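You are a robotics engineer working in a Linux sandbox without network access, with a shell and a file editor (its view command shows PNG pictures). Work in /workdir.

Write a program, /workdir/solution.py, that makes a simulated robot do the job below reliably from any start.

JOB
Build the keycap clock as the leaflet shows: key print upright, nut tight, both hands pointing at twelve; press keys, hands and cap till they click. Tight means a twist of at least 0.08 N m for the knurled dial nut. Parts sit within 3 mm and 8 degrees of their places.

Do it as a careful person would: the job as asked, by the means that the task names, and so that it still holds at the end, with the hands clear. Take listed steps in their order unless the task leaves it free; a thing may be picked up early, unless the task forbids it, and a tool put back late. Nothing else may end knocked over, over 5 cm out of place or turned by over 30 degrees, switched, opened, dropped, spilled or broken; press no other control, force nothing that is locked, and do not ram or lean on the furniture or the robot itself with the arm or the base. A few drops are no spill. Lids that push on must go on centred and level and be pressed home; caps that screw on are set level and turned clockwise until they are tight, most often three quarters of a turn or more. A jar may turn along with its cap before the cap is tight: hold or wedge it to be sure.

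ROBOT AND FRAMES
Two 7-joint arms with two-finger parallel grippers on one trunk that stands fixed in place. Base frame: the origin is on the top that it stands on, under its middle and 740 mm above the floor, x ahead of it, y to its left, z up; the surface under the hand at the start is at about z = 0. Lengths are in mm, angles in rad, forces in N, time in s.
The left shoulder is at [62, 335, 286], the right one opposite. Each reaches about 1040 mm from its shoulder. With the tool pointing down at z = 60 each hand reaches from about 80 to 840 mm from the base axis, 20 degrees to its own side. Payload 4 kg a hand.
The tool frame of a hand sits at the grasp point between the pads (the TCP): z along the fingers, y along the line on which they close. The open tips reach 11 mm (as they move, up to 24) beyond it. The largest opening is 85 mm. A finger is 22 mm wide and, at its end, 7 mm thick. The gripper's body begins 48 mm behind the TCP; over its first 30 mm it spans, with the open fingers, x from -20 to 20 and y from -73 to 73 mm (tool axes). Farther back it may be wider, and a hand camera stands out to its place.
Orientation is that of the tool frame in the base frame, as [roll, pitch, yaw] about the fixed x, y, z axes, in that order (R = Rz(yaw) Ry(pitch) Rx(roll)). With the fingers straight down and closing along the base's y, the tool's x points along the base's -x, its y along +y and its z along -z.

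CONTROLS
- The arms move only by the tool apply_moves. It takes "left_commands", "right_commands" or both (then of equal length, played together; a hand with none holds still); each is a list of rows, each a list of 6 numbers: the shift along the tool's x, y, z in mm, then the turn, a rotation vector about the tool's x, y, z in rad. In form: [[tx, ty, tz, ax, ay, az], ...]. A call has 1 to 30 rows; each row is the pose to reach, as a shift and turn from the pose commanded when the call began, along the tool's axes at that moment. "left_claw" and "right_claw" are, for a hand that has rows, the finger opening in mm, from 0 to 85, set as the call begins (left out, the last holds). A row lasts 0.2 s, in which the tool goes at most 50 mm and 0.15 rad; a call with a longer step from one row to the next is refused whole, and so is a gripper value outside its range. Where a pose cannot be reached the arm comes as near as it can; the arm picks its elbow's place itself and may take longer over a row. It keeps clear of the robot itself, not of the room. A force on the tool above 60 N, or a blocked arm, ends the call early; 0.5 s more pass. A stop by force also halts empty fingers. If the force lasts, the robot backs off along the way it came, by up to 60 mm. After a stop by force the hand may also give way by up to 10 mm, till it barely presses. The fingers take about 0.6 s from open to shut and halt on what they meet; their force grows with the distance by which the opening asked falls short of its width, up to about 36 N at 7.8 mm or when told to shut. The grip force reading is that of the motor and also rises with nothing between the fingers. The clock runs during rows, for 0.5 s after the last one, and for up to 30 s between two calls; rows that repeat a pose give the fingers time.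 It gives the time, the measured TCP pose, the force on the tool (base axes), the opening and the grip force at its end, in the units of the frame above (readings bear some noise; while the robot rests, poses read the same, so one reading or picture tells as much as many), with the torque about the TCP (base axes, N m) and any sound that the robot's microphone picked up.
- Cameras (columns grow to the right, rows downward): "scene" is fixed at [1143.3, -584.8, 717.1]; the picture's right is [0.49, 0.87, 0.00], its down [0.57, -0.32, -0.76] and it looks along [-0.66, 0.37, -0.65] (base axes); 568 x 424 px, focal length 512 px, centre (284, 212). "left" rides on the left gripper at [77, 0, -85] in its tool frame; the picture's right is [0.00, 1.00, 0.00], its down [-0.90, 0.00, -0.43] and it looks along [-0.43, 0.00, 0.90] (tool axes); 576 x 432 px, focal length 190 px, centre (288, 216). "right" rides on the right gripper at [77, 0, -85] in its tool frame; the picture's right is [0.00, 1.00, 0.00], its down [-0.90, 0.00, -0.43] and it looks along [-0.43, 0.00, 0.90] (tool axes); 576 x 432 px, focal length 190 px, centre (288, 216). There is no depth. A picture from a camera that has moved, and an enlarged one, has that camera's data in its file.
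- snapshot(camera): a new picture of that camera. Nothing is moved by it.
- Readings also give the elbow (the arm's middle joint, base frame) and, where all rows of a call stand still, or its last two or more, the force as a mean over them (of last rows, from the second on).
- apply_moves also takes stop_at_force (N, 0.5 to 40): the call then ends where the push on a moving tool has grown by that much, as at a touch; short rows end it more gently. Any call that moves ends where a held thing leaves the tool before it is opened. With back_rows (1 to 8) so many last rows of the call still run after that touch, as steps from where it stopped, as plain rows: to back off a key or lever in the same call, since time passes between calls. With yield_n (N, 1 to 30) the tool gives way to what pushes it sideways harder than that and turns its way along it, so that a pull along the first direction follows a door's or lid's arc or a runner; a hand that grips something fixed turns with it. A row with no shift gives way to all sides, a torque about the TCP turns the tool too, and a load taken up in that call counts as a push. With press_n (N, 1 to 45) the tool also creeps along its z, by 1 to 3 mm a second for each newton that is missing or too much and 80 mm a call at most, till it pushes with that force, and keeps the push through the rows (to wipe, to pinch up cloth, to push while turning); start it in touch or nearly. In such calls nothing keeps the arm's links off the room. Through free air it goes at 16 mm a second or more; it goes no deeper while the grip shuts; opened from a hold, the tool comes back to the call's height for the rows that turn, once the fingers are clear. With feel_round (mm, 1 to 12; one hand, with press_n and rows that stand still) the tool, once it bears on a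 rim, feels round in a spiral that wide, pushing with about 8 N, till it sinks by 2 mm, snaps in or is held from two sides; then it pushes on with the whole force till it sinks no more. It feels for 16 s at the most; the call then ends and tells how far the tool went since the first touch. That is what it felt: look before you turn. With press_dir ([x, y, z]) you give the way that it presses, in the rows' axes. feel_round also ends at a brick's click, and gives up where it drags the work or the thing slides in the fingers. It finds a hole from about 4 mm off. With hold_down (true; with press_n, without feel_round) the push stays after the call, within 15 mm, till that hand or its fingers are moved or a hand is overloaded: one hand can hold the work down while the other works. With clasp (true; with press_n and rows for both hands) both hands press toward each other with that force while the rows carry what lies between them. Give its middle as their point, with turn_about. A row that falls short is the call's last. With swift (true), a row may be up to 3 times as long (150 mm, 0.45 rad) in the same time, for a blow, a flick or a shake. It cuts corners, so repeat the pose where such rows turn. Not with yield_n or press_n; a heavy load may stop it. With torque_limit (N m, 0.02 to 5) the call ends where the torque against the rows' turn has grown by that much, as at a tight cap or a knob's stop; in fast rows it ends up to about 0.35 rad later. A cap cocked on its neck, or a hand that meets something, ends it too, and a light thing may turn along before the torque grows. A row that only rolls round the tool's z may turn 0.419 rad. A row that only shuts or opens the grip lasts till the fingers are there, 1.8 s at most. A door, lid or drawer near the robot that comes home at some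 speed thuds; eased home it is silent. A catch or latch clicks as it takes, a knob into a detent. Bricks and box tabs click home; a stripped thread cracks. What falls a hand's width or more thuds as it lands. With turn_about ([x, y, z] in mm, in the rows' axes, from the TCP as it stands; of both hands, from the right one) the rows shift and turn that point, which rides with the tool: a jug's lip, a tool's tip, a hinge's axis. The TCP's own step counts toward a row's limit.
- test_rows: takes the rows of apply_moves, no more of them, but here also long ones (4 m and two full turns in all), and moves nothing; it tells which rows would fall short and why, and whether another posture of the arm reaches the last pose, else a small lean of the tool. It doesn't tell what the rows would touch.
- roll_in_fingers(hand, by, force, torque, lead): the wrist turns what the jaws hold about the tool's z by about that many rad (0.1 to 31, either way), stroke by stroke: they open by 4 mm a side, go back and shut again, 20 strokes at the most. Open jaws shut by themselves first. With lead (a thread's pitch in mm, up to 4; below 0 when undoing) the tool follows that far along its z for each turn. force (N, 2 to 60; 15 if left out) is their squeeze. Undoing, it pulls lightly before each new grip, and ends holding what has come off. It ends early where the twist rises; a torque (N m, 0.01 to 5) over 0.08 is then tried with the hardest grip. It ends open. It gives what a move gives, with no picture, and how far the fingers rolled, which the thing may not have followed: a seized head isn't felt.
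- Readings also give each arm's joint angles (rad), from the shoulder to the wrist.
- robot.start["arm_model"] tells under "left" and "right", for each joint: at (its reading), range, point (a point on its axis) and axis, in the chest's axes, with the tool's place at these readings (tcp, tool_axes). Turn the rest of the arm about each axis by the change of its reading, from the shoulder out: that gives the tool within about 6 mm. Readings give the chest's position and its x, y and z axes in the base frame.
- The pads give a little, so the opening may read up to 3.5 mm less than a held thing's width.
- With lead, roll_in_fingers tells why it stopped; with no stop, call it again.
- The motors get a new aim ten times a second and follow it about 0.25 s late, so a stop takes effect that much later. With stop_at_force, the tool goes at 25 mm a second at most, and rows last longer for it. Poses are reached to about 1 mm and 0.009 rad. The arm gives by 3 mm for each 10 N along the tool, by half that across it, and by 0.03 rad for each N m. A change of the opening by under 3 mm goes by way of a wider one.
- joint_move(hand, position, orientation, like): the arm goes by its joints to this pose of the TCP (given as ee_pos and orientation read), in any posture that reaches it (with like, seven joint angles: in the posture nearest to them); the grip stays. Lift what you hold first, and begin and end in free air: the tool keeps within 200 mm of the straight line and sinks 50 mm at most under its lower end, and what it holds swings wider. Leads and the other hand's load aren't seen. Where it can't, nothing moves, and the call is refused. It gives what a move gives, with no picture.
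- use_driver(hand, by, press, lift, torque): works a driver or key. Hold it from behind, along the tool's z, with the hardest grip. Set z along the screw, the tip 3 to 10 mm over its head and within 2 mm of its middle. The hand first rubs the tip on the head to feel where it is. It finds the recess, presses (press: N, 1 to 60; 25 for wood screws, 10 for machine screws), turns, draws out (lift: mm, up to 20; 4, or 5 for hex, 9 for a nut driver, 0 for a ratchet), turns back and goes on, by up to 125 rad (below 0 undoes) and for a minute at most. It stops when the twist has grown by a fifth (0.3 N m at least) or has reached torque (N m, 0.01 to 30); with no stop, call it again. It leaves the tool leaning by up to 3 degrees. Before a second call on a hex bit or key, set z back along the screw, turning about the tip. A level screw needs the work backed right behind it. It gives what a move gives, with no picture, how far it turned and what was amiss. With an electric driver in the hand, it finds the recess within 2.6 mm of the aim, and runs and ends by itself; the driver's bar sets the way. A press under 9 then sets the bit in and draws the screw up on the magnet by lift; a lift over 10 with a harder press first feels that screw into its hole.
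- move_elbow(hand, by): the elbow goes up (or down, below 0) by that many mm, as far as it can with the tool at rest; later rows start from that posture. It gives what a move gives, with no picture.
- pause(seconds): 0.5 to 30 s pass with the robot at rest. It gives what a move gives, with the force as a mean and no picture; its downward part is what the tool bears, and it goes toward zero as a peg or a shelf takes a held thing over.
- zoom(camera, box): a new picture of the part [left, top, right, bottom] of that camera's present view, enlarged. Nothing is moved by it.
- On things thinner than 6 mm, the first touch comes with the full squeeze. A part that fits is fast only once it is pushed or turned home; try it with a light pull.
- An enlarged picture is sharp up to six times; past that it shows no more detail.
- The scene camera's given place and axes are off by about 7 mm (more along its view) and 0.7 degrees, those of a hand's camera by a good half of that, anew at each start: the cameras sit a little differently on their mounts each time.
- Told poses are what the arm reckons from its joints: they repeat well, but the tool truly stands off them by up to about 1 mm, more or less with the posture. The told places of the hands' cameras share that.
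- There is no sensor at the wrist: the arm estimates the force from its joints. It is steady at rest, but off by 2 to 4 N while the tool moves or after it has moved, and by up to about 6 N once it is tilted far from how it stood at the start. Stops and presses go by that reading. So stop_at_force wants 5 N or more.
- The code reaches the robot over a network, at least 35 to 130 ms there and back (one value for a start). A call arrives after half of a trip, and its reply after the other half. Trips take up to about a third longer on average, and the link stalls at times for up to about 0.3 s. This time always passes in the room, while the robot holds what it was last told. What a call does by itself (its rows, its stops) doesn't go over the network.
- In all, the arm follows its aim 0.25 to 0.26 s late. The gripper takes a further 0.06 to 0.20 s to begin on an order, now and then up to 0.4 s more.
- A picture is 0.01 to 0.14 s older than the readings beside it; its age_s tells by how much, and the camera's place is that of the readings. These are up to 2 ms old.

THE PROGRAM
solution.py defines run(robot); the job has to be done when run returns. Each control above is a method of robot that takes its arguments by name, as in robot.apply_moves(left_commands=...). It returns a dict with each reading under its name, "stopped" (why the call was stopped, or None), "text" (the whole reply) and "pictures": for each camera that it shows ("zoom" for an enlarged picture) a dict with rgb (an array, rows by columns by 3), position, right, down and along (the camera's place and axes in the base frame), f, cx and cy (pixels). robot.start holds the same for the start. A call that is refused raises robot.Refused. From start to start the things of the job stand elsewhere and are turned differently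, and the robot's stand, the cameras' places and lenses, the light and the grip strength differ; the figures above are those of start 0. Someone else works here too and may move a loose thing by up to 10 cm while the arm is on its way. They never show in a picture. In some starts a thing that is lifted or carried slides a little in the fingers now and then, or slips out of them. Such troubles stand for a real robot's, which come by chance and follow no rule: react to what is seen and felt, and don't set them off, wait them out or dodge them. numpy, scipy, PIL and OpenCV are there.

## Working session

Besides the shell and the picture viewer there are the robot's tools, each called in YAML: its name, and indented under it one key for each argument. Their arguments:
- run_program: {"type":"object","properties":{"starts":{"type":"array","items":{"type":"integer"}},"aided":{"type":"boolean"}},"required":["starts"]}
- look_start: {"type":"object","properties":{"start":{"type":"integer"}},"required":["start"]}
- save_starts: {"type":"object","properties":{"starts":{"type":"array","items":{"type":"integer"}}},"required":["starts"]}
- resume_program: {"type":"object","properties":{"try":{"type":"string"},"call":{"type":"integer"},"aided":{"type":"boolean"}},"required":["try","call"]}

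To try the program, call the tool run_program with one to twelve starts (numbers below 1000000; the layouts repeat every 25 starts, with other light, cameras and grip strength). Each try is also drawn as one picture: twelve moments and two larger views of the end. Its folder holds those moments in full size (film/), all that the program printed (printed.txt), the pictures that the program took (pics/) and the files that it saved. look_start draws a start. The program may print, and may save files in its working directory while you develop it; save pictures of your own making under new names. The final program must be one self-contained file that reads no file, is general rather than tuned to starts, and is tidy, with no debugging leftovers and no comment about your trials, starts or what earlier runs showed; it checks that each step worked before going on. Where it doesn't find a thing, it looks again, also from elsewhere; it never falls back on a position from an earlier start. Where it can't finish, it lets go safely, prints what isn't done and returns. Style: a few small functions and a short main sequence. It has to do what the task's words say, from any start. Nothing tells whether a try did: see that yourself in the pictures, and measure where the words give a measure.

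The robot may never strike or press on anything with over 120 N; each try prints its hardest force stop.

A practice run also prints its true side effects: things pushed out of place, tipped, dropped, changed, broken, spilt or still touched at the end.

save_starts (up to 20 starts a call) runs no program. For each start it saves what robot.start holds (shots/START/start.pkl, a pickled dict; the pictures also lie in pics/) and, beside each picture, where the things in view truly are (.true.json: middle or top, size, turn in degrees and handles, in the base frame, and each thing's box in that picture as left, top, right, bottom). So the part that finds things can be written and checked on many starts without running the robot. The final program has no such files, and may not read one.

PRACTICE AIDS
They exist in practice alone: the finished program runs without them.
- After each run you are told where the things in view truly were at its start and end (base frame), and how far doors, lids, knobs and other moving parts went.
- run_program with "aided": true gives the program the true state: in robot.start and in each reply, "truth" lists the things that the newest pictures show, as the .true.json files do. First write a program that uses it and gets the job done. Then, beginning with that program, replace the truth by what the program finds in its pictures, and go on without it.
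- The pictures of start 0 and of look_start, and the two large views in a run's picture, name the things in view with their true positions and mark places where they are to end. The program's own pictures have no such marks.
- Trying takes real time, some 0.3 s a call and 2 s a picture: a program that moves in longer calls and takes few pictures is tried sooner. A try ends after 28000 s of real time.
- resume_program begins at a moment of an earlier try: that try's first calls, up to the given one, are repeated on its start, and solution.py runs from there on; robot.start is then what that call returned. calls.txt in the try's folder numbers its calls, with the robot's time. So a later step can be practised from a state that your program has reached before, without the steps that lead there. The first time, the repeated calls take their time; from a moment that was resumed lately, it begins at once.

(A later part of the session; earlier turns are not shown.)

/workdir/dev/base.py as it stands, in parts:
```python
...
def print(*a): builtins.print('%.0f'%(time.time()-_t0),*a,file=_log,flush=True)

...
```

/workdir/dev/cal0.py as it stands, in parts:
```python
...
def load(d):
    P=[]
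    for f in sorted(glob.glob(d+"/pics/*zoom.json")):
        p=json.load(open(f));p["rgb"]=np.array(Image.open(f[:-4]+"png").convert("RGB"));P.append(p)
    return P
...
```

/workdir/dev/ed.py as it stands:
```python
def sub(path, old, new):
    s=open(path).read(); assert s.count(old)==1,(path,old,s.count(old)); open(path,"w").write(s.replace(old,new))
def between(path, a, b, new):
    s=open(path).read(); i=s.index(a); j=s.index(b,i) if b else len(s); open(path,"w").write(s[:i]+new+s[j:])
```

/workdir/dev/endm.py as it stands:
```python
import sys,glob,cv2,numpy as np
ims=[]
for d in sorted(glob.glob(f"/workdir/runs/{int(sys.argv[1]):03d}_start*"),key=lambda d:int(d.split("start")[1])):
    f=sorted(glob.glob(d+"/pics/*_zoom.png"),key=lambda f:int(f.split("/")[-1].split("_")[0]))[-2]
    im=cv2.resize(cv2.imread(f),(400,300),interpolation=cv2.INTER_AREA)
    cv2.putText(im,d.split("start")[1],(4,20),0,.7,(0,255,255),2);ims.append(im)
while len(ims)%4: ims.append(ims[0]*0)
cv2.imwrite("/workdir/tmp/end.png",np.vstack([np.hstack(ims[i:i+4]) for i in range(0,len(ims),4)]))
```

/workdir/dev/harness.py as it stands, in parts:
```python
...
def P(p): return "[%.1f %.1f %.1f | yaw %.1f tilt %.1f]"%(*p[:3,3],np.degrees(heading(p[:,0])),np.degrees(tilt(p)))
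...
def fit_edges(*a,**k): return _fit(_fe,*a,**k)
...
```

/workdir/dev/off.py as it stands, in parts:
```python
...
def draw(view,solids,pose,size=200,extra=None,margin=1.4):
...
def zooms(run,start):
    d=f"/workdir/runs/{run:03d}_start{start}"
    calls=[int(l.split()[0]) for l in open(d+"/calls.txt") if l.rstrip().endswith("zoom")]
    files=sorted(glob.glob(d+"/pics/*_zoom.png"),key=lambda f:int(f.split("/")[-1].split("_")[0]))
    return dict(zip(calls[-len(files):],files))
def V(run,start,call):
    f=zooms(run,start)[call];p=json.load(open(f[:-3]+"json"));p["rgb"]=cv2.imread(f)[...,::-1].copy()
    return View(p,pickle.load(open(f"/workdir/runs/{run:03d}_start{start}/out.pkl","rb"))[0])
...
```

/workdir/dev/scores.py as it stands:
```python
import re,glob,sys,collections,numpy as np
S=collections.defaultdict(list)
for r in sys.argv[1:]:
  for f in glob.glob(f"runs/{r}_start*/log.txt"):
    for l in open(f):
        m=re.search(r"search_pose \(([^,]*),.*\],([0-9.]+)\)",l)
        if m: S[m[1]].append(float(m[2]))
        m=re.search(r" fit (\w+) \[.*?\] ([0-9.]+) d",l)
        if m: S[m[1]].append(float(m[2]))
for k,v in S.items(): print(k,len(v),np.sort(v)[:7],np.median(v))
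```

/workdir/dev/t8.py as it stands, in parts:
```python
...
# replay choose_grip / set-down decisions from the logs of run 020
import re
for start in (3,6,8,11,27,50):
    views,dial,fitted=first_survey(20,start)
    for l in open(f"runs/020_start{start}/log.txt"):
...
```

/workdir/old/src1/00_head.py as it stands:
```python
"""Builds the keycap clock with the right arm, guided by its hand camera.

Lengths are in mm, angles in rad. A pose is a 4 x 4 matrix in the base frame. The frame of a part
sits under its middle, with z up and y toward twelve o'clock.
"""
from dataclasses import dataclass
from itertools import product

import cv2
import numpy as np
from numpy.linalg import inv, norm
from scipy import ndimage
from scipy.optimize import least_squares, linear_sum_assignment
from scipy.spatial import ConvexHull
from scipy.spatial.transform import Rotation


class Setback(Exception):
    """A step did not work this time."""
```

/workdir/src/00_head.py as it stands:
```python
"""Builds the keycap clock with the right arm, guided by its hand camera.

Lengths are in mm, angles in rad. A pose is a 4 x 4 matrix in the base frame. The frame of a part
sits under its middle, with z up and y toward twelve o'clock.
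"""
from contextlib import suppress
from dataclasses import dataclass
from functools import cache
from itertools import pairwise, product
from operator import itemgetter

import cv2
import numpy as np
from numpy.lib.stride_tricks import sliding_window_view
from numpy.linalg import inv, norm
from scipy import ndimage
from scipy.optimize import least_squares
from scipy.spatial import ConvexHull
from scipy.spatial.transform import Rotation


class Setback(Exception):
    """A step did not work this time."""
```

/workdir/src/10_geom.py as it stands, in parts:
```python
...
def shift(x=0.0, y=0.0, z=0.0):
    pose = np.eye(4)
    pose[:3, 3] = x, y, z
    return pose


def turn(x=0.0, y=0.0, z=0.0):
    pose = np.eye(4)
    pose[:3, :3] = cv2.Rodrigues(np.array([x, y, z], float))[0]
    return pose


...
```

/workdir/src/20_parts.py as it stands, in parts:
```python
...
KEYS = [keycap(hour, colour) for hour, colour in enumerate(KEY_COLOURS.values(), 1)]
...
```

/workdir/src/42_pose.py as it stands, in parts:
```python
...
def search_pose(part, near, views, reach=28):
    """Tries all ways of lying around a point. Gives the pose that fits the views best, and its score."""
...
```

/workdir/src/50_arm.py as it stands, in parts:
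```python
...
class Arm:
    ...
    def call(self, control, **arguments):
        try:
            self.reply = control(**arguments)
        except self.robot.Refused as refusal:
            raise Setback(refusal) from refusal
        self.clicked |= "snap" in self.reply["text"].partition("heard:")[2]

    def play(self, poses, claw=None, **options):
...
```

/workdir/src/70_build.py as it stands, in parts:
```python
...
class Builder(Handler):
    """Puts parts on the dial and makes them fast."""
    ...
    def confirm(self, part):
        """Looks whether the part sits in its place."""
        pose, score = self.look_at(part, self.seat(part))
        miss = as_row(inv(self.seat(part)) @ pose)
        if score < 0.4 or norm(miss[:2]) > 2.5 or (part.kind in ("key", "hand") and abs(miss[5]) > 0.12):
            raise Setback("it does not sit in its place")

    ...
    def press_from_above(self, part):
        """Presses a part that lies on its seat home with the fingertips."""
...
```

run_program:
  starts: [75,76,77,78,79,80,81,82,84,85]
  aided: false

```text
start 75: the program ran to its end; ended at 985 s after 674 calls; force stops 0; side effects: none; picture: runs/021_start75/film.png
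truly, at the start (base frame, mm): round clock dial middle [526.0, -135.0, 38.0], turned 2.0 degrees; function keycap middle [707.0, -159.0, 16.0], turned -38.0 degrees; function keycap middle [322.0, -296.0, 16.0], turned 172.0 degrees; function keycap middle [823.0, -278.0, 16.0], turned 52.0 degrees; function keycap middle [164.0, -198.0, 16.0], turned -52.0 degrees; function keycap middle [371.0, -262.0, 16.0], turned -13.0 degrees; function keycap middle [770.0, -181.0, 16.0], turned 133.0 degrees; function keycap middle [324.0, -149.0, 16.0], turned 19.0 degrees; function keycap middle [830.0, -202.0, 16.0], turned -88.0 degrees; function keycap middle [674.0, -299.0, 16.0], turned -9.0 degrees; function keycap middle [402.0, -215.0, 16.0], turned 54.0 degrees; function keycap middle [750.0, -246.0, 16.0], turned 4.0 degrees; function keycap middle [160.0, -257.0, 16.0], turned -153.0 degrees; knurled dial nut middle [367.0, -47.0, 14.0], turned 125.0 degrees; hour hand middle [294.0, -68.0, 13.0], turned 24.0 degrees; minute hand middle [678.0, -52.0, 13.0], turned 178.0 degrees
truly, at the end (base frame, mm): round clock dial middle [535.0, -140.0, 38.0], turned -8.0 degrees; function keycap middle [583.0, -86.0, 40.0], turned -8.0 degrees; function keycap middle [608.0, -119.0, 40.0], turned -7.0 degrees; function keycap middle [613.0, -160.0, 40.0], turned -7.0 degrees; function keycap middle [597.0, -198.0, 40.0], turned -7.0 degrees; function keycap middle [564.0, -224.0, 40.0], turned -8.0 degrees; function keycap middle [523.0, -229.0, 40.0], turned -7.0 degrees; function keycap middle [485.0, -213.0, 40.0], turned -7.0 degrees; function keycap middle [460.0, -180.0, 40.0], turned -7.0 degrees; function keycap middle [455.0, -139.0, 40.0], turned -7.0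 degrees; function keycap middle [471.0, -101.0, 40.0], turned -7.0 degrees; function keycap middle [504.0, -76.0, 40.0], turned -7.0 degrees; function keycap middle [545.0, -70.0, 40.0], turned -8.0 degrees; knurled dial nut middle [534.0, -150.0, 38.0], turned 93.0 degrees; hour hand middle [536.0, -131.0, 48.0], turned -7.0 degrees; minute hand middle [538.0, -121.0, 57.0], turned -7.0 degrees

start 76: the program ran to its end; ended at 969 s after 679 calls; force stops 0; side effects: none; picture: runs/021_start76/film.png
truly, at the start (base frame, mm): round clock dial middle [496.0, -179.0, 38.0], turned -1.0 degrees; function keycap middle [682.0, -216.0, 16.0], turned 59.0 degrees; function keycap middle [315.0, -270.0, 16.0], turned 122.0 degrees; function keycap middle [842.0, -278.0, 16.0], turned -69.0 degrees; function keycap middle [250.0, -168.0, 16.0], turned 131.0 degrees; function keycap middle [369.0, -315.0, 16.0], turned -75.0 degrees; function keycap middle [732.0, -136.0, 16.0], turned 145.0 degrees; function keycap middle [322.0, -169.0, 16.0], turned -100.0 degrees; function keycap middle [770.0, -119.0, 16.0], turned -58.0 degrees; function keycap middle [691.0, -313.0, 16.0], turned 153.0 degrees; function keycap middle [360.0, -190.0, 16.0], turned -9.0 degrees; function keycap middle [723.0, -243.0, 16.0], turned -179.0 degrees; function keycap middle [278.0, -267.0, 16.0], turned -143.0 degrees; knurled dial nut middle [350.0, -100.0, 14.0], turned 0.0 degrees; hour hand middle [187.0, -106.0, 13.0], turned 121.0 degrees; minute hand middle [708.0, -66.0, 13.0], turned 160.0 degrees
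truly, at the end (base frame, mm): round clock dial middle [498.0, -183.0, 38.0], turned -16.0 degrees; function keycap middle [553.0, -137.0, 40.0], turned -16.0 degrees; function keycap middle [573.0, -173.0, 40.0], turned -16.0 degrees; function keycap middle [572.0, -215.0, 40.0], turned -16.0 degrees; function keycap middle [550.0, -250.0, 40.0], turned -16.0 degrees; function keycap middle [514.0, -270.0, 40.0], turned -16.0 degrees; function keycap middle [472.0, -269.0, 40.0], turned -16.0 degrees; function keycap middle [437.0, -248.0, 40.0], turned -17.0 degrees; function keycap middle [417.0, -211.0, 40.0], turned -17.0 degrees; function keycap middle [418.0, -170.0, 40.0], turned -16.0 degrees; function keycap middle [440.0, -135.0, 40.0], turned -16.0 degrees; function keycap middle [476.0, -115.0, 40.0], turned -16.0 degrees; function keycap middle [517.0, -116.0, 40.0], turned -17.0 degrees; knurled dial nut middle [495.0, -192.0, 38.0], turned -18.0 degrees; hour hand middle [500.0, -175.0, 48.0], turned -17.0 degrees; minute hand middle [503.0, -164.0, 57.0], turned -16.0 degrees

start 77: the program ran to its end; ended at 1132 s after 758 calls; force stops 0; side effects: none; picture: runs/021_start77/film.png
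truly, at the start (base frame, mm): round clock dial middle [520.0, -140.0, 38.0], turned 0.0 degrees; function keycap middle [709.0, -131.0, 16.0], turned -176.0 degrees; function keycap middle [299.0, -276.0, 16.0], turned -6.0 degrees; function keycap middle [767.0, -239.0, 16.0], turned 112.0 degrees; function keycap middle [209.0, -178.0, 16.0], turned -72.0 degrees; function keycap middle [364.0, -314.0, 16.0], turned -36.0 degrees; function keycap middle [750.0, -128.0, 16.0], turned 179.0 degrees; function keycap middle [272.0, -194.0, 16.0], turned -5.0 degrees; function keycap middle [818.0, -167.0, 16.0], turned -84.0 degrees; function keycap middle [677.0, -288.0, 16.0], turned 151.0 degrees; function keycap middle [358.0, -134.0, 16.0], turned 77.0 degrees; function keycap middle [730.0, -235.0, 16.0], turned -54.0 degrees; function keycap middle [261.0, -362.0, 7.0], turned -140.0 degrees; knurled dial nut middle [321.0, -53.0, 14.0], turned -25.0 degrees; hour hand middle [263.0, -61.0, 13.0], turned -64.0 degrees; minute hand middle [732.0, -52.0, 13.0], turned -32.0 degrees
truly, at the end (base frame, mm): round clock dial middle [527.0, -144.0, 38.0], turned -5.0 degrees; function keycap middle [572.0, -88.0, 40.0], turned -4.0 degrees; function keycap middle [599.0, -119.0, 40.0], turned -4.0 degrees; function keycap middle [606.0, -160.0, 40.0], turned -4.0 degrees; function keycap middle [592.0, -199.0, 40.0], turned -4.0 degrees; function keycap middle [561.0, -226.0, 40.0], turned -4.0 degrees; function keycap middle [520.0, -233.0, 40.0], turned -4.0 degrees; function keycap middle [481.0, -219.0, 40.0], turned -5.0 degrees; function keycap middle [454.0, -188.0, 40.0], turned -4.0 degrees; function keycap middle [447.0, -147.0, 40.0], turned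 -4.0 degrees; function keycap middle [461.0, -108.0, 40.0], turned -4.0 degrees; function keycap middle [492.0, -81.0, 40.0], turned -4.0 degrees; function keycap middle [533.0, -74.0, 40.0], turned -4.0 degrees; knurled dial nut middle [526.0, -154.0, 38.0], turned -57.0 degrees; hour hand middle [528.0, -135.0, 48.0], turned -5.0 degrees; minute hand middle [529.0, -124.0, 57.0], turned -4.0 degrees

start 78: the program ran to its end; ended at 1228 s after 847 calls; force stops 0; side effects: none; picture: runs/021_start78/film.png
truly, at the start (base frame, mm): round clock dial middle [530.0, -141.0, 38.0], turned 2.0 degrees; function keycap middle [703.0, -195.0, 16.0], turned 33.0 degrees; function keycap middle [298.0, -326.0, 16.0], turned -70.0 degrees; function keycap middle [824.0, -329.0, 10.0], turned -88.0 degrees; function keycap middle [203.0, -234.0, 16.0], turned 3.0 degrees; function keycap middle [368.0, -356.0, 8.0], turned -152.0 degrees; function keycap middle [772.0, -213.0, 16.0], turned 144.0 degrees; function keycap middle [257.0, -198.0, 16.0], turned 118.0 degrees; function keycap middle [875.0, -195.0, 16.0], turned -150.0 degrees; function keycap middle [759.0, -352.0, 7.0], turned -47.0 degrees; function keycap middle [393.0, -177.0, 16.0], turned 142.0 degrees; function keycap middle [755.0, -252.0, 16.0], turned 4.0 degrees; function keycap middle [227.0, -268.0, 16.0], turned -8.0 degrees; knurled dial nut middle [389.0, -96.0, 14.0], turned 156.0 degrees; hour hand middle [292.0, -66.0, 13.0], turned 121.0 degrees; minute hand middle [747.0, -81.0, 13.0], turned -28.0 degrees
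truly, at the end (base frame, mm): round clock dial middle [527.0, -143.0, 38.0], turned -7.0 degrees; function keycap middle [573.0, -88.0, 40.0], turned -7.0 degrees; function keycap middle [599.0, -121.0, 40.0], turned -7.0 degrees; function keycap middle [605.0, -162.0, 40.0], turned -7.0 degrees; function keycap middle [590.0, -200.0, 40.0], turned -7.0 degrees; function keycap middle [557.0, -226.0, 40.0], turned -7.0 degrees; function keycap middle [517.0, -232.0, 40.0], turned -8.0 degrees; function keycap middle [478.0, -217.0, 40.0], turned -7.0 degrees; function keycap middle [452.0, -184.0, 40.0], turned -8.0 degrees; function keycap middle [446.0, -143.0, 40.0], turned -7.0 degrees; function keycap middle [461.0, -105.0, 40.0], turned -7.0 degrees; function keycap middle [494.0, -79.0, 40.0], turned -7.0 degrees; function keycap middle [535.0, -73.0, 40.0], turned -8.0 degrees; knurled dial nut middle [526.0, -152.0, 38.0], turned 136.0 degrees; hour hand middle [528.0, -134.0, 48.0], turned -7.0 degrees; minute hand middle [529.0, -123.0, 57.0], turned -6.0 degrees

start 79: the program ran to its end; ended at 1043 s after 703 calls; force stops 0; side effects: none; picture: runs/021_start79/film.png
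truly, at the start (base frame, mm): round clock dial middle [530.0, -139.0, 38.0], turned -1.0 degrees; function keycap middle [659.0, -220.0, 16.0], turned -133.0 degrees; function keycap middle [285.0, -234.0, 16.0], turned -36.0 degrees; function keycap middle [890.0, -250.0, 16.0], turned 59.0 degrees; function keycap middle [251.0, -151.0, 16.0], turned -75.0 degrees; function keycap middle [404.0, -236.0, 16.0], turned -88.0 degrees; function keycap middle [731.0, -153.0, 16.0], turned -29.0 degrees; function keycap middle [325.0, -125.0, 16.0], turned -14.0 degrees; function keycap middle [768.0, -145.0, 16.0], turned -40.0 degrees; function keycap middle [701.0, -327.0, 16.0], turned 14.0 degrees; function keycap middle [370.0, -214.0, 16.0], turned 159.0 degrees; function keycap middle [747.0, -314.0, 16.0], turned -178.0 degrees; function keycap middle [254.0, -273.0, 16.0], turned -72.0 degrees; knurled dial nut middle [387.0, -61.0, 14.0], turned -114.0 degrees; hour hand middle [264.0, -45.0, 13.0], turned -109.0 degrees; minute hand middle [696.0, -58.0, 13.0], turned -94.0 degrees
truly, at the end (base frame, mm): round clock dial middle [535.0, -135.0, 38.0], turned -11.0 degrees; function keycap middle [585.0, -83.0, 40.0], turned -10.0 degrees; function keycap middle [608.0, -118.0, 40.0], turned -11.0 degrees; function keycap middle [612.0, -159.0, 40.0], turned -11.0 degrees; function keycap middle [594.0, -196.0, 40.0], turned -10.0 degrees; function keycap middle [560.0, -220.0, 40.0], turned -11.0 degrees; function keycap middle [518.0, -223.0, 40.0], turned -11.0 degrees; function keycap middle [481.0, -205.0, 40.0], turned -10.0 degrees; function keycap middle [458.0, -171.0, 40.0], turned -10.0 degrees; function keycap middle [454.0, -130.0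, 40.0], turned -10.0 degrees; function keycap middle [472.0, -92.0, 40.0], turned -10.0 degrees; function keycap middle [506.0, -69.0, 40.0], turned -10.0 degrees; function keycap middle [548.0, -66.0, 40.0], turned -11.0 degrees; knurled dial nut middle [533.0, -144.0, 38.0], turned -146.0 degrees; hour hand middle [536.0, -126.0, 48.0], turned -11.0 degrees; minute hand middle [538.0, -115.0, 57.0], turned -10.0 degrees

start 80: the program ran to its end; ended at 1041 s after 712 calls; force stops 0; side effects: none; picture: runs/021_start80/film.png
truly, at the start (base frame, mm): round clock dial middle [520.0, -140.0, 38.0], turned 0.0 degrees; function keycap middle [658.0, -191.0, 16.0], turned -57.0 degrees; function keycap middle [282.0, -326.0, 16.0], turned -7.0 degrees; function keycap middle [836.0, -312.0, 16.0], turned -122.0 degrees; function keycap middle [237.0, -232.0, 16.0], turned 114.0 degrees; function keycap middle [309.0, -260.0, 16.0], turned -104.0 degrees; function keycap middle [727.0, -161.0, 16.0], turned -135.0 degrees; function keycap middle [274.0, -221.0, 16.0], turned 0.0 degrees; function keycap middle [836.0, -222.0, 16.0], turned -21.0 degrees; function keycap middle [680.0, -260.0, 16.0], turned -10.0 degrees; function keycap middle [331.0, -162.0, 16.0], turned 106.0 degrees; function keycap middle [751.0, -253.0, 16.0], turned -110.0 degrees; function keycap middle [200.0, -266.0, 16.0], turned 94.0 degrees; knurled dial nut middle [300.0, -97.0, 14.0], turned 156.0 degrees; hour hand middle [223.0, -71.0, 13.0], turned -96.0 degrees; minute hand middle [701.0, -37.0, 13.0], turned 31.0 degrees
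truly, at the end (base frame, mm): round clock dial middle [525.0, -143.0, 38.0], turned -7.0 degrees; function keycap middle [572.0, -88.0, 40.0], turned -7.0 degrees; function keycap middle [598.0, -121.0, 40.0], turned -7.0 degrees; function keycap middle [604.0, -162.0, 40.0], turned -7.0 degrees; function keycap middle [588.0, -200.0, 40.0], turned -7.0 degrees; function keycap middle [556.0, -226.0, 40.0], turned -7.0 degrees; function keycap middle [515.0, -232.0, 40.0], turned -7.0 degrees; function keycap middle [476.0, -216.0, 40.0], turned -6.0 degrees; function keycap middle [451.0, -184.0, 40.0], turned -7.0 degrees; function keycap middle [445.0, -143.0, 40.0], turned -7.0 degrees; function keycap middle [460.0, -104.0, 40.0], turned -7.0 degrees; function keycap middle [493.0, -79.0, 40.0], turned -7.0 degrees; function keycap middle [533.0, -73.0, 40.0], turned -7.0 degrees; knurled dial nut middle [524.0, -152.0, 38.0], turned 126.0 degrees; hour hand middle [526.0, -134.0, 48.0], turned -6.0 degrees; minute hand middle [528.0, -123.0, 57.0], turned -7.0 degrees

start 81: the program ran to its end; ended at 1052 s after 748 calls; force stops 0; side effects: none; picture: runs/021_start81/film.png
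truly, at the start (base frame, mm): round clock dial middle [527.0, -131.0, 38.0], turned -174.0 degrees; function keycap middle [664.0, -194.0, 16.0], turned 5.0 degrees; function keycap middle [276.0, -229.0, 16.0], turned -85.0 degrees; function keycap middle [807.0, -228.0, 16.0], turned 83.0 degrees; function keycap middle [248.0, -169.0, 16.0], turned 14.0 degrees; function keycap middle [357.0, -247.0, 16.0], turned -22.0 degrees; function keycap middle [760.0, -209.0, 16.0], turned 126.0 degrees; function keycap middle [318.0, -190.0, 16.0], turned -108.0 degrees; function keycap middle [798.0, -184.0, 16.0], turned 26.0 degrees; function keycap middle [668.0, -344.0, 7.0], turned 91.0 degrees; function keycap middle [368.0, -170.0, 16.0], turned -10.0 degrees; function keycap middle [757.0, -325.0, 12.0], turned -39.0 degrees; function keycap middle [224.0, -341.0, 7.0], turned -90.0 degrees; knurled dial nut middle [370.0, -121.0, 14.0], turned -175.0 degrees; hour hand middle [279.0, -71.0, 13.0], turned -1.0 degrees; minute hand middle [711.0, -143.0, 13.0], turned -75.0 degrees
truly, at the end (base frame, mm): round clock dial middle [529.0, -126.0, 38.0], turned -175.0 degrees; function keycap middle [494.0, -189.0, 40.0], turned -176.0 degrees; function keycap middle [463.0, -162.0, 40.0], turned -175.0 degrees; function keycap middle [449.0, -123.0, 40.0], turned -175.0 degrees; function keycap middle [456.0, -82.0, 40.0], turned -175.0 degrees; function keycap middle [483.0, -50.0, 40.0], turned -175.0 degrees; function keycap middle [522.0, -36.0, 40.0], turned -176.0 degrees; function keycap middle [563.0, -44.0, 40.0], turned -176.0 degrees; function keycap middle [594.0, -71.0, 40.0], turned -176.0 degrees; function keycap middle [608.0, -110.0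, 40.0], turned -176.0 degrees; function keycap middle [601.0, -150.0, 40.0], turned -176.0 degrees; function keycap middle [574.0, -182.0, 40.0], turned -176.0 degrees; function keycap middle [535.0, -196.0, 40.0], turned -176.0 degrees; knurled dial nut middle [528.0, -116.0, 38.0], turned -179.0 degrees; hour hand middle [530.0, -135.0, 48.0], turned -175.0 degrees; minute hand middle [531.0, -145.0, 57.0], turned -175.0 degrees

start 82: the program ran to its end; ended at 987 s after 697 calls; force stops 0; side effects: none; picture: runs/021_start82/film.png
truly, at the start (base frame, mm): round clock dial middle [520.0, -140.0, 38.0], turned 0.0 degrees; function keycap middle [724.0, -224.0, 16.0], turned 140.0 degrees; function keycap middle [318.0, -280.0, 16.0], turned 20.0 degrees; function keycap middle [785.0, -351.0, 7.0], turned -19.0 degrees; function keycap middle [201.0, -169.0, 16.0], turned -150.0 degrees; function keycap middle [399.0, -324.0, 16.0], turned -65.0 degrees; function keycap middle [740.0, -169.0, 16.0], turned 76.0 degrees; function keycap middle [273.0, -157.0, 16.0], turned -120.0 degrees; function keycap middle [847.0, -169.0, 16.0], turned 93.0 degrees; function keycap middle [667.0, -300.0, 16.0], turned 70.0 degrees; function keycap middle [360.0, -190.0, 16.0], turned -9.0 degrees; function keycap middle [744.0, -290.0, 16.0], turned 131.0 degrees; function keycap middle [210.0, -299.0, 16.0], turned -63.0 degrees; knurled dial nut middle [367.0, -65.0, 14.0], turned -114.0 degrees; hour hand middle [272.0, -100.0, 13.0], turned 83.0 degrees; minute hand middle [700.0, -86.0, 13.0], turned 0.0 degrees
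truly, at the end (base frame, mm): round clock dial middle [522.0, -140.0, 38.0], turned -9.0 degrees; function keycap middle [571.0, -88.0, 40.0], turned -9.0 degrees; function keycap middle [595.0, -122.0, 40.0], turned -10.0 degrees; function keycap middle [599.0, -163.0, 40.0], turned -11.0 degrees; function keycap middle [582.0, -200.0, 40.0], turned -9.0 degrees; function keycap middle [548.0, -225.0, 40.0], turned -10.0 degrees; function keycap middle [507.0, -229.0, 40.0], turned -9.0 degrees; function keycap middle [469.0, -211.0, 40.0], turned -10.0 degrees; function keycap middle [445.0, -178.0, 40.0], turned -10.0 degrees; function keycap middle [441.0, -137.0, 40.0], turned -10.0 degrees; function keycap middle [459.0, -99.0, 40.0], turned -9.0 degrees; function keycap middle [492.0, -75.0, 40.0], turned -9.0 degrees; function keycap middle [533.0, -71.0, 40.0], turned -9.0 degrees; knurled dial nut middle [520.0, -150.0, 38.0], turned -146.0 degrees; hour hand middle [523.0, -131.0, 48.0], turned -9.0 degrees; minute hand middle [525.0, -121.0, 57.0], turned -9.0 degrees

start 84: the program ran to its end; ended at 1091 s after 732 calls; force stops 0; side effects: none; picture: runs/021_start84/film.png
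truly, at the start (base frame, mm): round clock dial middle [519.0, -150.0, 38.0], turned 0.0 degrees; function keycap middle [744.0, -135.0, 16.0], turned -120.0 degrees; function keycap middle [297.0, -331.0, 16.0], turned 34.0 degrees; function keycap middle [829.0, -277.0, 16.0], turned 24.0 degrees; function keycap middle [224.0, -228.0, 16.0], turned -155.0 degrees; function keycap middle [317.0, -243.0, 16.0], turned -85.0 degrees; function keycap middle [762.0, -178.0, 16.0], turned -43.0 degrees; function keycap middle [275.0, -228.0, 16.0], turned -32.0 degrees; function keycap middle [785.0, -138.0, 16.0], turned -71.0 degrees; function keycap middle [701.0, -314.0, 16.0], turned 15.0 degrees; function keycap middle [355.0, -155.0, 16.0], turned 19.0 degrees; function keycap middle [768.0, -256.0, 16.0], turned -41.0 degrees; function keycap middle [219.0, -299.0, 16.0], turned -4.0 degrees; knurled dial nut middle [373.0, -75.0, 14.0], turned 61.0 degrees; hour hand middle [235.0, -81.0, 13.0], turned 39.0 degrees; minute hand middle [694.0, -130.0, 13.0], turned 176.0 degrees
truly, at the end (base frame, mm): round clock dial middle [533.0, -150.0, 38.0], turned -18.0 degrees; function keycap middle [590.0, -106.0, 40.0], turned -17.0 degrees; function keycap middle [609.0, -143.0, 40.0], turned -17.0 degrees; function keycap middle [606.0, -184.0, 40.0], turned -18.0 degrees; function keycap middle [584.0, -219.0, 40.0], turned -18.0 degrees; function keycap middle [547.0, -237.0, 40.0], turned -17.0 degrees; function keycap middle [505.0, -235.0, 40.0], turned -17.0 degrees; function keycap middle [471.0, -212.0, 40.0], turned -18.0 degrees; function keycap middle [452.0, -176.0, 40.0], turned -18.0 degrees; function keycap middle [454.0, -134.0, 40.0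], turned -18.0 degrees; function keycap middle [477.0, -100.0, 40.0], turned -18.0 degrees; function keycap middle [514.0, -81.0, 40.0], turned -17.0 degrees; function keycap middle [555.0, -83.0, 40.0], turned -18.0 degrees; knurled dial nut middle [530.0, -159.0, 38.0], turned 18.0 degrees; hour hand middle [536.0, -142.0, 48.0], turned -18.0 degrees; minute hand middle [539.0, -131.0, 57.0], turned -18.0 degrees

start 85: the program ran to its end; ended at 1081 s after 715 calls; force stops 0; side effects: none; picture: runs/021_start85/film.png
truly, at the start (base frame, mm): round clock dial middle [531.0, -134.0, 38.0], turned -87.0 degrees; function keycap middle [702.0, -211.0, 16.0], turned 52.0 degrees; function keycap middle [310.0, -306.0, 16.0], turned -100.0 degrees; function keycap middle [840.0, -294.0, 16.0], turned -152.0 degrees; function keycap middle [191.0, -162.0, 16.0], turned 154.0 degrees; function keycap middle [351.0, -329.0, 16.0], turned 147.0 degrees; function keycap middle [760.0, -207.0, 16.0], turned -177.0 degrees; function keycap middle [319.0, -147.0, 16.0], turned -138.0 degrees; function keycap middle [844.0, -147.0, 16.0], turned -114.0 degrees; function keycap middle [659.0, -290.0, 16.0], turned 89.0 degrees; function keycap middle [377.0, -223.0, 16.0], turned 132.0 degrees; function keycap middle [751.0, -254.0, 16.0], turned 6.0 degrees; function keycap middle [222.0, -308.0, 16.0], turned -117.0 degrees; knurled dial nut middle [389.0, -117.0, 14.0], turned -64.0 degrees; hour hand middle [210.0, -103.0, 13.0], turned -75.0 degrees; minute hand middle [756.0, -89.0, 13.0], turned -74.0 degrees
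truly, at the end (base frame, mm): round clock dial middle [534.0, -134.0, 38.0], turned -94.0 degrees; function keycap middle [591.0, -178.0, 40.0], turned -94.0 degrees; function keycap middle [559.0, -205.0, 40.0], turned -94.0 degrees; function keycap middle [519.0, -213.0, 40.0], turned -94.0 degrees; function keycap middle [480.0, -200.0, 40.0], turned -94.0 degrees; function keycap middle [452.0, -169.0, 40.0], turned -94.0 degrees; function keycap middle [444.0, -128.0, 40.0], turned -94.0 degrees; function keycap middle [458.0, -89.0, 40.0], turned -94.0 degrees; function keycap middle [489.0, -61.0, 40.0], turned -94.0 degrees; function keycap middle [529.0, -53.0, 40.0], turned -94.0 degrees; function keycap middle [569.0, -67.0, 40.0], turned -94.0 degrees; function keycap middle [596.0, -98.0, 40.0], turned -94.0 degrees; function keycap middle [604.0, -139.0, 40.0], turned -94.0 degrees; knurled dial nut middle [524.0, -133.0, 38.0], turned -78.0 degrees; hour hand middle [543.0, -135.0, 48.0], turned -94.0 degrees; minute hand middle [553.0, -135.0, 57.0], turned -94.0 degrees
```

```bash
cd /workdir && ./sm 021 && python dev/endm.py 21 && python dev/scores.py 021 | cut -c1-70; cp -r src old/src_021
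```

```text
== start75  strokes 21 top 0 lay 4 15 ['snap']
== start76  strokes 31 top 0 lay 3 15 ['snap']
== start77  strokes 35 top 0 lay 6 15 ['snap']
#429 ! set_down (-) LEFT
== start78  strokes 21 top 0 lay 10 15 ['snap']
#390 ! inspect (-,key F9,) it was not found
#404 ! inspect (-,key F9,) it was not found
#419 ! inspect (-,key F9,) it was not found
#434 ! inspect (-,key F9,) the print is not the expected one
== start79  strokes 22 top 0 lay 4 1 ['pop'] 15 ['snap'] 1 ['thud']
#92 ! pick (-,key F3,,,) it is no longer where it was seen
#378 ! lower (-,key F11) LEFT
== start80  strokes 22 top 0 lay 6 15 ['snap']
== start81  strokes 35 top 1 lay 6 15 ['snap']
== start82  strokes 22 top 1 lay 4 15 ['snap']
#346 ! pick (-,key F10,,,) it is no longer where it was seen
== start84  strokes 20 top 1 lay 6 15 ['snap']
#118 ! pick (-,key F3,,,) it is no longer where it was seen
== start85  strokes 26 top 0 lay 5 15 ['snap']
#59 ! pick (-,key F2,,,) it is no longer where it was seen
track_dial 781 [0.56 0.58 0.58 0.59 0.6  0.61 0.62] 0.76
key F1 10 [0.89 0.93 0.94 0.94 0.94 0.95 0.96] 0.945
pick 220 [0.04 0.08 0.12 0.14 0.63 0.63 0.63] 0.84
line_up 183 [0.42 0.49 0.5  0.53 0.54 0.54 0.54] 0.7
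confirm 163 [0.6  0.65 0.67 0.68 0.68 0.69 0.69] 0.81
key F2 15 [0.82 0.84 0.87 0.89 0.89 0.9  0.91] 0.91
key F3 20 [0.69 0.81 0.81 0.82 0.83 0.83 0.83] 0.875
key F4 17 [0.79 0.82 0.84 0.85 0.87 0.87 0.87] 0.89
key F5 11 [0.75 0.84 0.86 0.87 0.87 0.92 0.92] 0.92
key F6 10 [0.6  0.83 0.91 0.93 0.95 0.96 0.96] 0.955
key F7 13 [0.81 0.81 0.85 0.86 0.87 0.89 0.89] 0.89
key F8 17 [0.69 0.73 0.79 0.82 0.83 0.85 0.86] 0.88
key F9 16 [0.33 0.36 0.54 0.8  0.84 0.86 0.87] 0.88
key F10 11 [0.78 0.8  0.83 0.84 0.85 0.85 0.87] 0.85
key F11 13 [0.68 0.76 0.81 0.82 0.82 0.85 0.86] 0.86
key F12 23 [0.69 0.71 0.76 0.77 0.79 0.79 0.81] 0.85
dial nut 10 [0.85 0.87 0.87 0.88 0.89 0.89 0.9 ] 0.89
set_on_thread 10 [0.8  0.81 0.81 0.84 0.84 0.85 0.86] 0.845
hour hand 10 [0.87 0.89 0.9  0.91 0.92 0.93 0.93] 0.925
minute hand 10 [0.74 0.93 0.93 0.93 0.94 0.95 0.95] 0.945
cap 18 [0.61 0.88 0.89 0.9  0.9  0.91 0.91] 0.92
```

View /workdir/tmp/end.png

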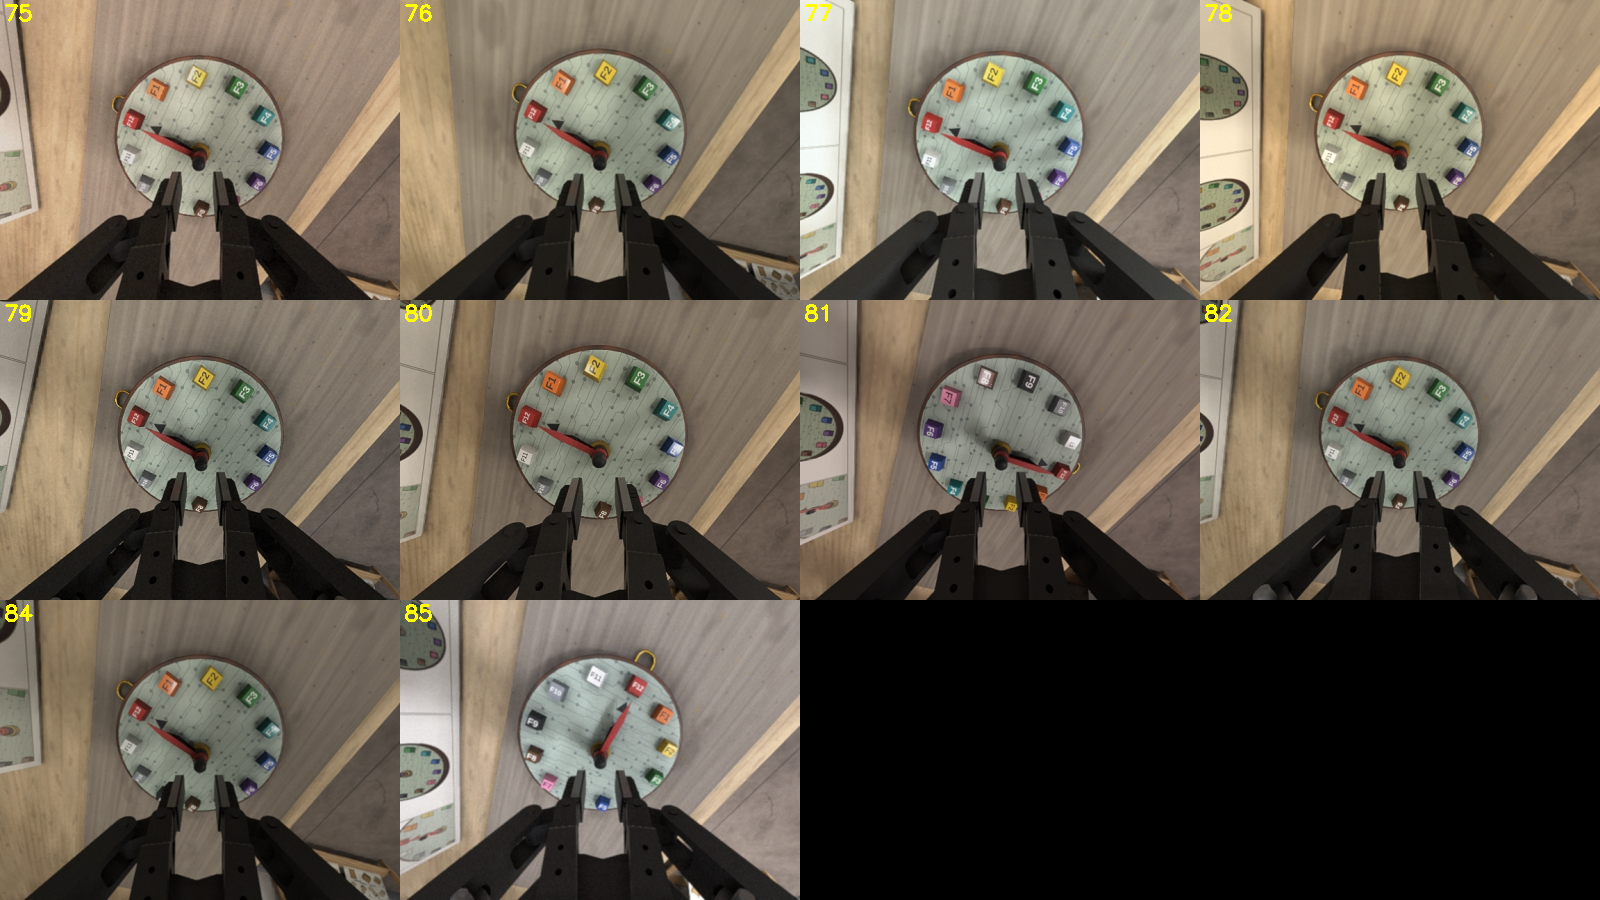

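```bash
cd /workdir; grep -nE "pop|thud" runs/021_start79/log.txt | sed 's/ q \[[^]]*\]//' | cut -c1-330; n=$(grep -E "pop" runs/021_start79/log.txt | awk '{print substr($2,2)}'); ./lg 021 79 $((n-12)) $((n+8)) | cut -c1-190
```

```text
294: 337 #231     . apply 1 {'right_claw': 29.2} t 344.8 [530.7, -227.4, 57.5] F [-0.8, 1.1, 0.5] M -0.03 w 29.2  TEXT ['heard: pop']
494: 531 #378     . apply 3 {} t 536.6 [747.7, -312.6, 107.0] F [-0.8, 1.7, -0.8] M -0.1 w 0.0 STOP stopped in row 3 (right hand): the held thing left the tool; the commanded pose is now the measured one TEXT ['heard: thud']
#219 1 {c0.0} t 328.2 [731.2, -152.2, 34.1] F [0.7, 1.4, -1.2] M 0.04 w 17.7 
#220 3 {} t 329.4 [731.3, -152.3, 83.0] F [0.5, 4.6, -0.6] M -0.21 w 17.7 
#221 9 {} t 331.8 [532.2, -227.4, 83.3] F [-0.3, 3.3, 0.6] M -0.3 w 17.7 
#222 2 {} t 333.0 [532.0, -227.1, 78.3] F [-0.8, 1.7, 0.9] M -0.15 w 17.7 
#224 fit track_dial [531.7 -147.5 32.8 | yaw -0.6 tilt 0.0] 0.82 d [-0.73 -0.21 0. 0. 0. -0. ] 
#224 fit line_up [531.5 -228.3 52.8 | yaw -0.0 tilt 0.3] 0.73 d [-0.56 -1.16 0. -0. 0. 0.01] 
#225 4 {sf6} t 334.8 [530.9, -227.7, 78.1] F [-0.7, 2.2, 0.8] M 0.01 w 17.7 
#226 1 {sf6} t 336.1 [530.6, -228.1, 61.5] F [-0.4, 0.1, 1.7] M -0.15 w 17.7 
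#227 6 {p5} t 337.9 [531.2, -227.3, 58.6] F [-1.0, -0.5, 5.5] M -0.07 w 17.7 
#228 6 {p6.5} t 339.7 [531.1, -227.3, 58.6] F [-0.9, 0.6, 5.9] M -0.08 w 17.7 
#228 lower (key F6) -> 0.29
#229 6 {p9} t 341.5 [531.2, -227.3, 58.2] F [-2.2, 1.2, 8.8] M -0.08 w 17.7 
#230 6 {p11} t 343.4 [530.9, -227.2, 57.5] F [-3.3, 1.3, 12.0] M -0.1 w 17.2 TEXT ['heard: snap']
#231 1 {c29.2} t 344.8 [530.7, -227.4, 57.5] F [-0.8, 1.1, 0.5] M -0.03 w 29.2 TEXT ['heard: pop']
#232 2 {} t 345.8 [530.5, -228.2, 87.0] F [-1.7, 1.9, -0.5] M -0.07 w 29.2 
#233 1 {} t 346.6 [531.4, -227.5, 92.4] F [-1.7, 0.9, -0.6] M -0.2 w 29.2 
#235 fit track_dial [531.8 -147.4 32.8 | yaw -0.6 tilt 0.0] 0.84 d [0.17 0.06 0. 0. 0. 0. ] 
#235 fit confirm [530.7 -227.8 32.8 | yaw -0.3 tilt 0.0] 0.78 d [-0.1 -0.27 0. 0. 0. 0.01] 
#236 3 {} t 348.2 [530.6, -227.1, 140.0] F [-0.9, -0.1, 0.8] M -0.16 w 29.2 
#237 20 {c85.0} t 352.8 [522.0, -183.3, 339.9] F [-1.4, 1.2, -0.3] M -0.2 w 84.9 
#238 5 {c85.0} t 354.5 [519.8, -174.4, 380.0] F [-0.2, 1.3, -0.8] M -0.21 w 85.1 
#239 . joint 0 {} t 355.5 [519.9, -174.5, 379.9] F [-1.0, 1.8, 1.1] M -0.2 w 85.1 
```

```bash
cd /workdir && ./lg 021 78 378 500 | grep -E "likeliest|search_pose|SETB|set_down|choose|inspect" | cut -c1-190
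```

```text
#385 likeliest_place (key F9) -> [ 758.27 -354.75 6. ]
#390 search_pose (key F9,[ 758.27 -354.75 6. ],(-)) -> ([758.0 -351.6 13.3 | yaw 41.7 tilt 178.0],0.54)
#390 SETBACK in inspect (key F9,[ 758.27 -354.75 6. ]) it was not found
#399 likeliest_place (key F9) -> [837.95 -88.89 15.3 ]
#404 search_pose (key F9,[837.95 -88.89 15.3 ],(-)) -> ([832.9 -79.1 11.7 | yaw 74.0 tilt 47.3],0.33)
#404 SETBACK in inspect (key F9,[837.95 -88.89 15.3 ]) it was not found
#413 likeliest_place (key F9) -> [309.9 -56.92 15.3 ]
#419 search_pose (key F9,[309.9 -56.92 15.3 ],(-)) -> ([307.6 -60.2 8.9 | yaw -168.5 tilt 97.2],0.36)
#419 SETBACK in inspect (key F9,[309.9 -56.92 15.3 ]) it was not found
#428 likeliest_place (key F9) -> [ 394.41 -176.98 15.3 ]
#434 search_pose (key F9,[ 394.41 -176.98 15.3 ],(-)) -> ([392.8 -177.5 8.9 | yaw 51.9 tilt 0.6],0.87)
#434 SETBACK in inspect (key F9,[ 394.41 -176.98 15.3 ]) the print is not the expected one
#443 likeliest_place (key F9) -> [ 759.43 -355.43 6. ]
#448 search_pose (key F9,[ 759.43 -355.43 6. ],(-)) -> ([758.4 -351.6 12.9 | yaw 42.2 tilt 179.3],0.80)
#448 inspect (key F9,[ 759.43 -355.43 6. ]) -> [758.4 -351.6 12.9 | yaw 42.2 tilt 179.3]
#448 choose_grip (key F9,[758.4 -351.6 12.9 | yaw 42.2 tilt 179.3],[530.0 -154.1 33.3 | yaw 2.5 tilt 0.0],-) -> ([747.2 -361.6 24.3 | yaw 43.2 tilt 125.1],[-15.0 0.0 -11.3 | yaw 0.0 tilt 55.
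#459 set_down (-) -> [ 678. -284. 15.3]
#464 search_pose (key F9,[ 678. -284. 15.3],(-)) -> ([681.1 -277.6 18.3 | yaw -30.2 tilt 98.9],0.86)
#464 inspect (key F9,[ 678. -284. 15.3]) -> [681.1 -277.6 18.3 | yaw -30.2 tilt 98.9]
#464 choose_grip (key F9,[681.1 -277.6 18.3 | yaw -30.2 tilt 98.9],[530.0 -154.1 33.3 | yaw 2.5 tilt 0.0],-) -> ([676.9 -285.1 37.1 | yaw -120.3 tilt 156.1],[0.0 19.9 5.6 | yaw -90.0 tilt 10
#476 set_down (-) -> [ 677. -284. 15.3]
#481 search_pose (key F9,[ 677. -284. 15.3],(-)) -> ([676.5 -288.0 9.0 | yaw -91.3 tilt 0.3],0.96)
#481 inspect (key F9,[ 677. -284. 15.3]) -> [676.5 -287.9 9.3 | yaw 178.7 tilt 0.0]
#481 choose_grip (key F9,[676.5 -287.9 9.3 | yaw 178.7 tilt 0.0],[530.0 -154.1 33.3 | yaw 2.5 tilt 0.0],-) -> ([676.5 -287.9 34.8 | yaw 88.7 tilt 180.0],[0.0 -0.0 25.5 | yaw -90.0 tilt 180.0
```

```bash
cd /workdir && PYTHONPATH=dev python - <<'EOF'
from ed import *
sub("src/50_arm.py","""        self.clicked |= "snap" in self.reply["text"].partition("heard:")[2]
""","""        for sound in re.findall("snap|pop", self.reply["text"].partition("heard:")[2]):
            self.clicked = sound == "snap"  # with a pop, the part has come loose again
""")
sub("src/00_head.py","from contextlib import suppress\n","import re\nfrom contextlib import suppress\n")
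EOF
cat > dev/x.py <<'EOF'

def main(robot):
    robot.start["pictures"]=robot.snapshot(camera="right")["pictures"]
    b=Builder(robot)
    b.arm.mount_error=np.array(MOUNT)
    b.dial=shift(531.8,-147.4,32.8)@turn(z=np.radians(-.6)); b.fitted=KEYS[:5]
    b.confirm(KEYS[5]); b.press_from_above(KEYS[5]); b.confirm(KEYS[5])
EOF
python - <<'EOF' >> dev/x.py
import pickle;print("MOUNT=",pickle.load(open("/workdir/runs/021_start79/out.pkl","rb"))[0].tolist())
EOF
./build dev/harness.py dev/x.py; sed -n '230,236p' runs/021_start79/calls.txt
cat > dev/t9.py <<'EOF'
exec(open("/workdir/dev/off.py").read())
ims=[]
for run,start,part,n,near in [(21,78,KEYS[8],390,[758.27,-354.75,6]),(21,78,KEYS[8],448,[759.43,-355.43,6])]:
    cs=[c for c in zooms(run,start) if c<=n][-2:];vs=[V(run,start,c) for c in cs]
    p,s=search_pose(part,np.array(near),vs);print(P(p),s,[fit_edges(part.shape,p,[v],())[1] for v in vs])
    ims+=[draw(v,part.shape,p,300,margin=2) for v in vs]
cv2.imwrite("tmp/a.png",np.hstack(ims)[...,::-1])
EOF
python dev/t9.py; grep -hE "search_pose.*,0\.6[0-5]\)" runs/021_*/log.txt | cut -c1-150;  grep -lE "search_pose.*,0\.6[0-5]\)" runs/021_*/log.txt
```

```text
undefined set() 1112 lines
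230 343.4 s apply_moves
231 344.8 s apply_moves
232 345.8 s apply_moves
233 346.6 s apply_moves
234 346.8 s zoom
235 346.8 s zoom
236 348.2 s apply_moves
[758.0 -351.6 13.3 | yaw 41.7 tilt 177.9] 0.5461346633416458 [np.float64(0.6059113300492611), np.float64(0.4729064039408867)]
[758.4 -351.6 12.9 | yaw 42.3 tilt 179.3] 0.7913043478260869 [np.float64(0.6742857142857143), np.float64(0.8857142857142857)]
 300 #222   search_pose (key F6,[ 758.93 -210.98   14.87],(-,-)) -> ([760.8 -208.3 8.8 | yaw 38.5 tilt 0.8],0.60)
1023 #709   search_pose (cap,[ 891.93 -139.17   14.87],(-,-)) -> ([893.0 -135.8 8.3 | yaw 8.8 tilt 1.3],0.61)
runs/021_start81/log.txt
```

resume_program:
  try: "021_start79"
  call: 233
  aided: true

```text
start 79: the program ran to its end; ended at 357 s after 12 calls; force stops 0; side effects: none; picture: runs/022_start79/film.png
truly, at the start (base frame, mm): round clock dial middle [530.0, -139.0, 38.0], turned -1.0 degrees; function keycap middle [659.0, -220.0, 16.0], turned -133.0 degrees; function keycap middle [285.0, -234.0, 16.0], turned -36.0 degrees; function keycap middle [890.0, -250.0, 16.0], turned 59.0 degrees; function keycap middle [251.0, -151.0, 16.0], turned -75.0 degrees; function keycap middle [404.0, -236.0, 16.0], turned -88.0 degrees; function keycap middle [731.0, -153.0, 16.0], turned -29.0 degrees; function keycap middle [325.0, -125.0, 16.0], turned -14.0 degrees; function keycap middle [768.0, -145.0, 16.0], turned -40.0 degrees; function keycap middle [701.0, -327.0, 16.0], turned 14.0 degrees; function keycap middle [370.0, -214.0, 16.0], turned 159.0 degrees; function keycap middle [747.0, -314.0, 16.0], turned -178.0 degrees; function keycap middle [254.0, -273.0, 16.0], turned -72.0 degrees; knurled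 dial nut middle [387.0, -61.0, 14.0], turned -114.0 degrees; hour hand middle [264.0, -45.0, 13.0], turned -109.0 degrees; minute hand middle [696.0, -58.0, 13.0], turned -94.0 degrees
truly, at the end (base frame, mm): round clock dial middle [531.0, -139.0, 38.0], turned -1.0 degrees; function keycap middle [572.0, -80.0, 40.0], turned 0.0 degrees; function keycap middle [601.0, -109.0, 40.0], turned -1.0 degrees; function keycap middle [611.0, -149.0, 40.0], turned -1.0 degrees; function keycap middle [600.0, -189.0, 40.0], turned 0.0 degrees; function keycap middle [570.0, -218.0, 40.0], turned -1.0 degrees; function keycap middle [530.0, -228.0, 40.0], turned -1.0 degrees; function keycap middle [325.0, -125.0, 16.0], turned -14.0 degrees; function keycap middle [768.0, -145.0, 16.0], turned -40.0 degrees; function keycap middle [702.0, -327.0, 16.0], turned 14.0 degrees; function keycap middle [370.0, -214.0, 16.0], turned 159.0 degrees; function keycap middle [747.0, -313.0, 16.0], turned -178.0 degrees; function keycap middle [254.0, -273.0, 16.0], turned -72.0 degrees; knurled dial nut middle [387.0, -61.0, 14.0], turned -114.0 degrees; hour hand middle [264.0, -45.0, 13.0], turned -109.0 degrees; minute hand middle [696.0, -58.0, 13.0], turned -94.0 degrees
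```

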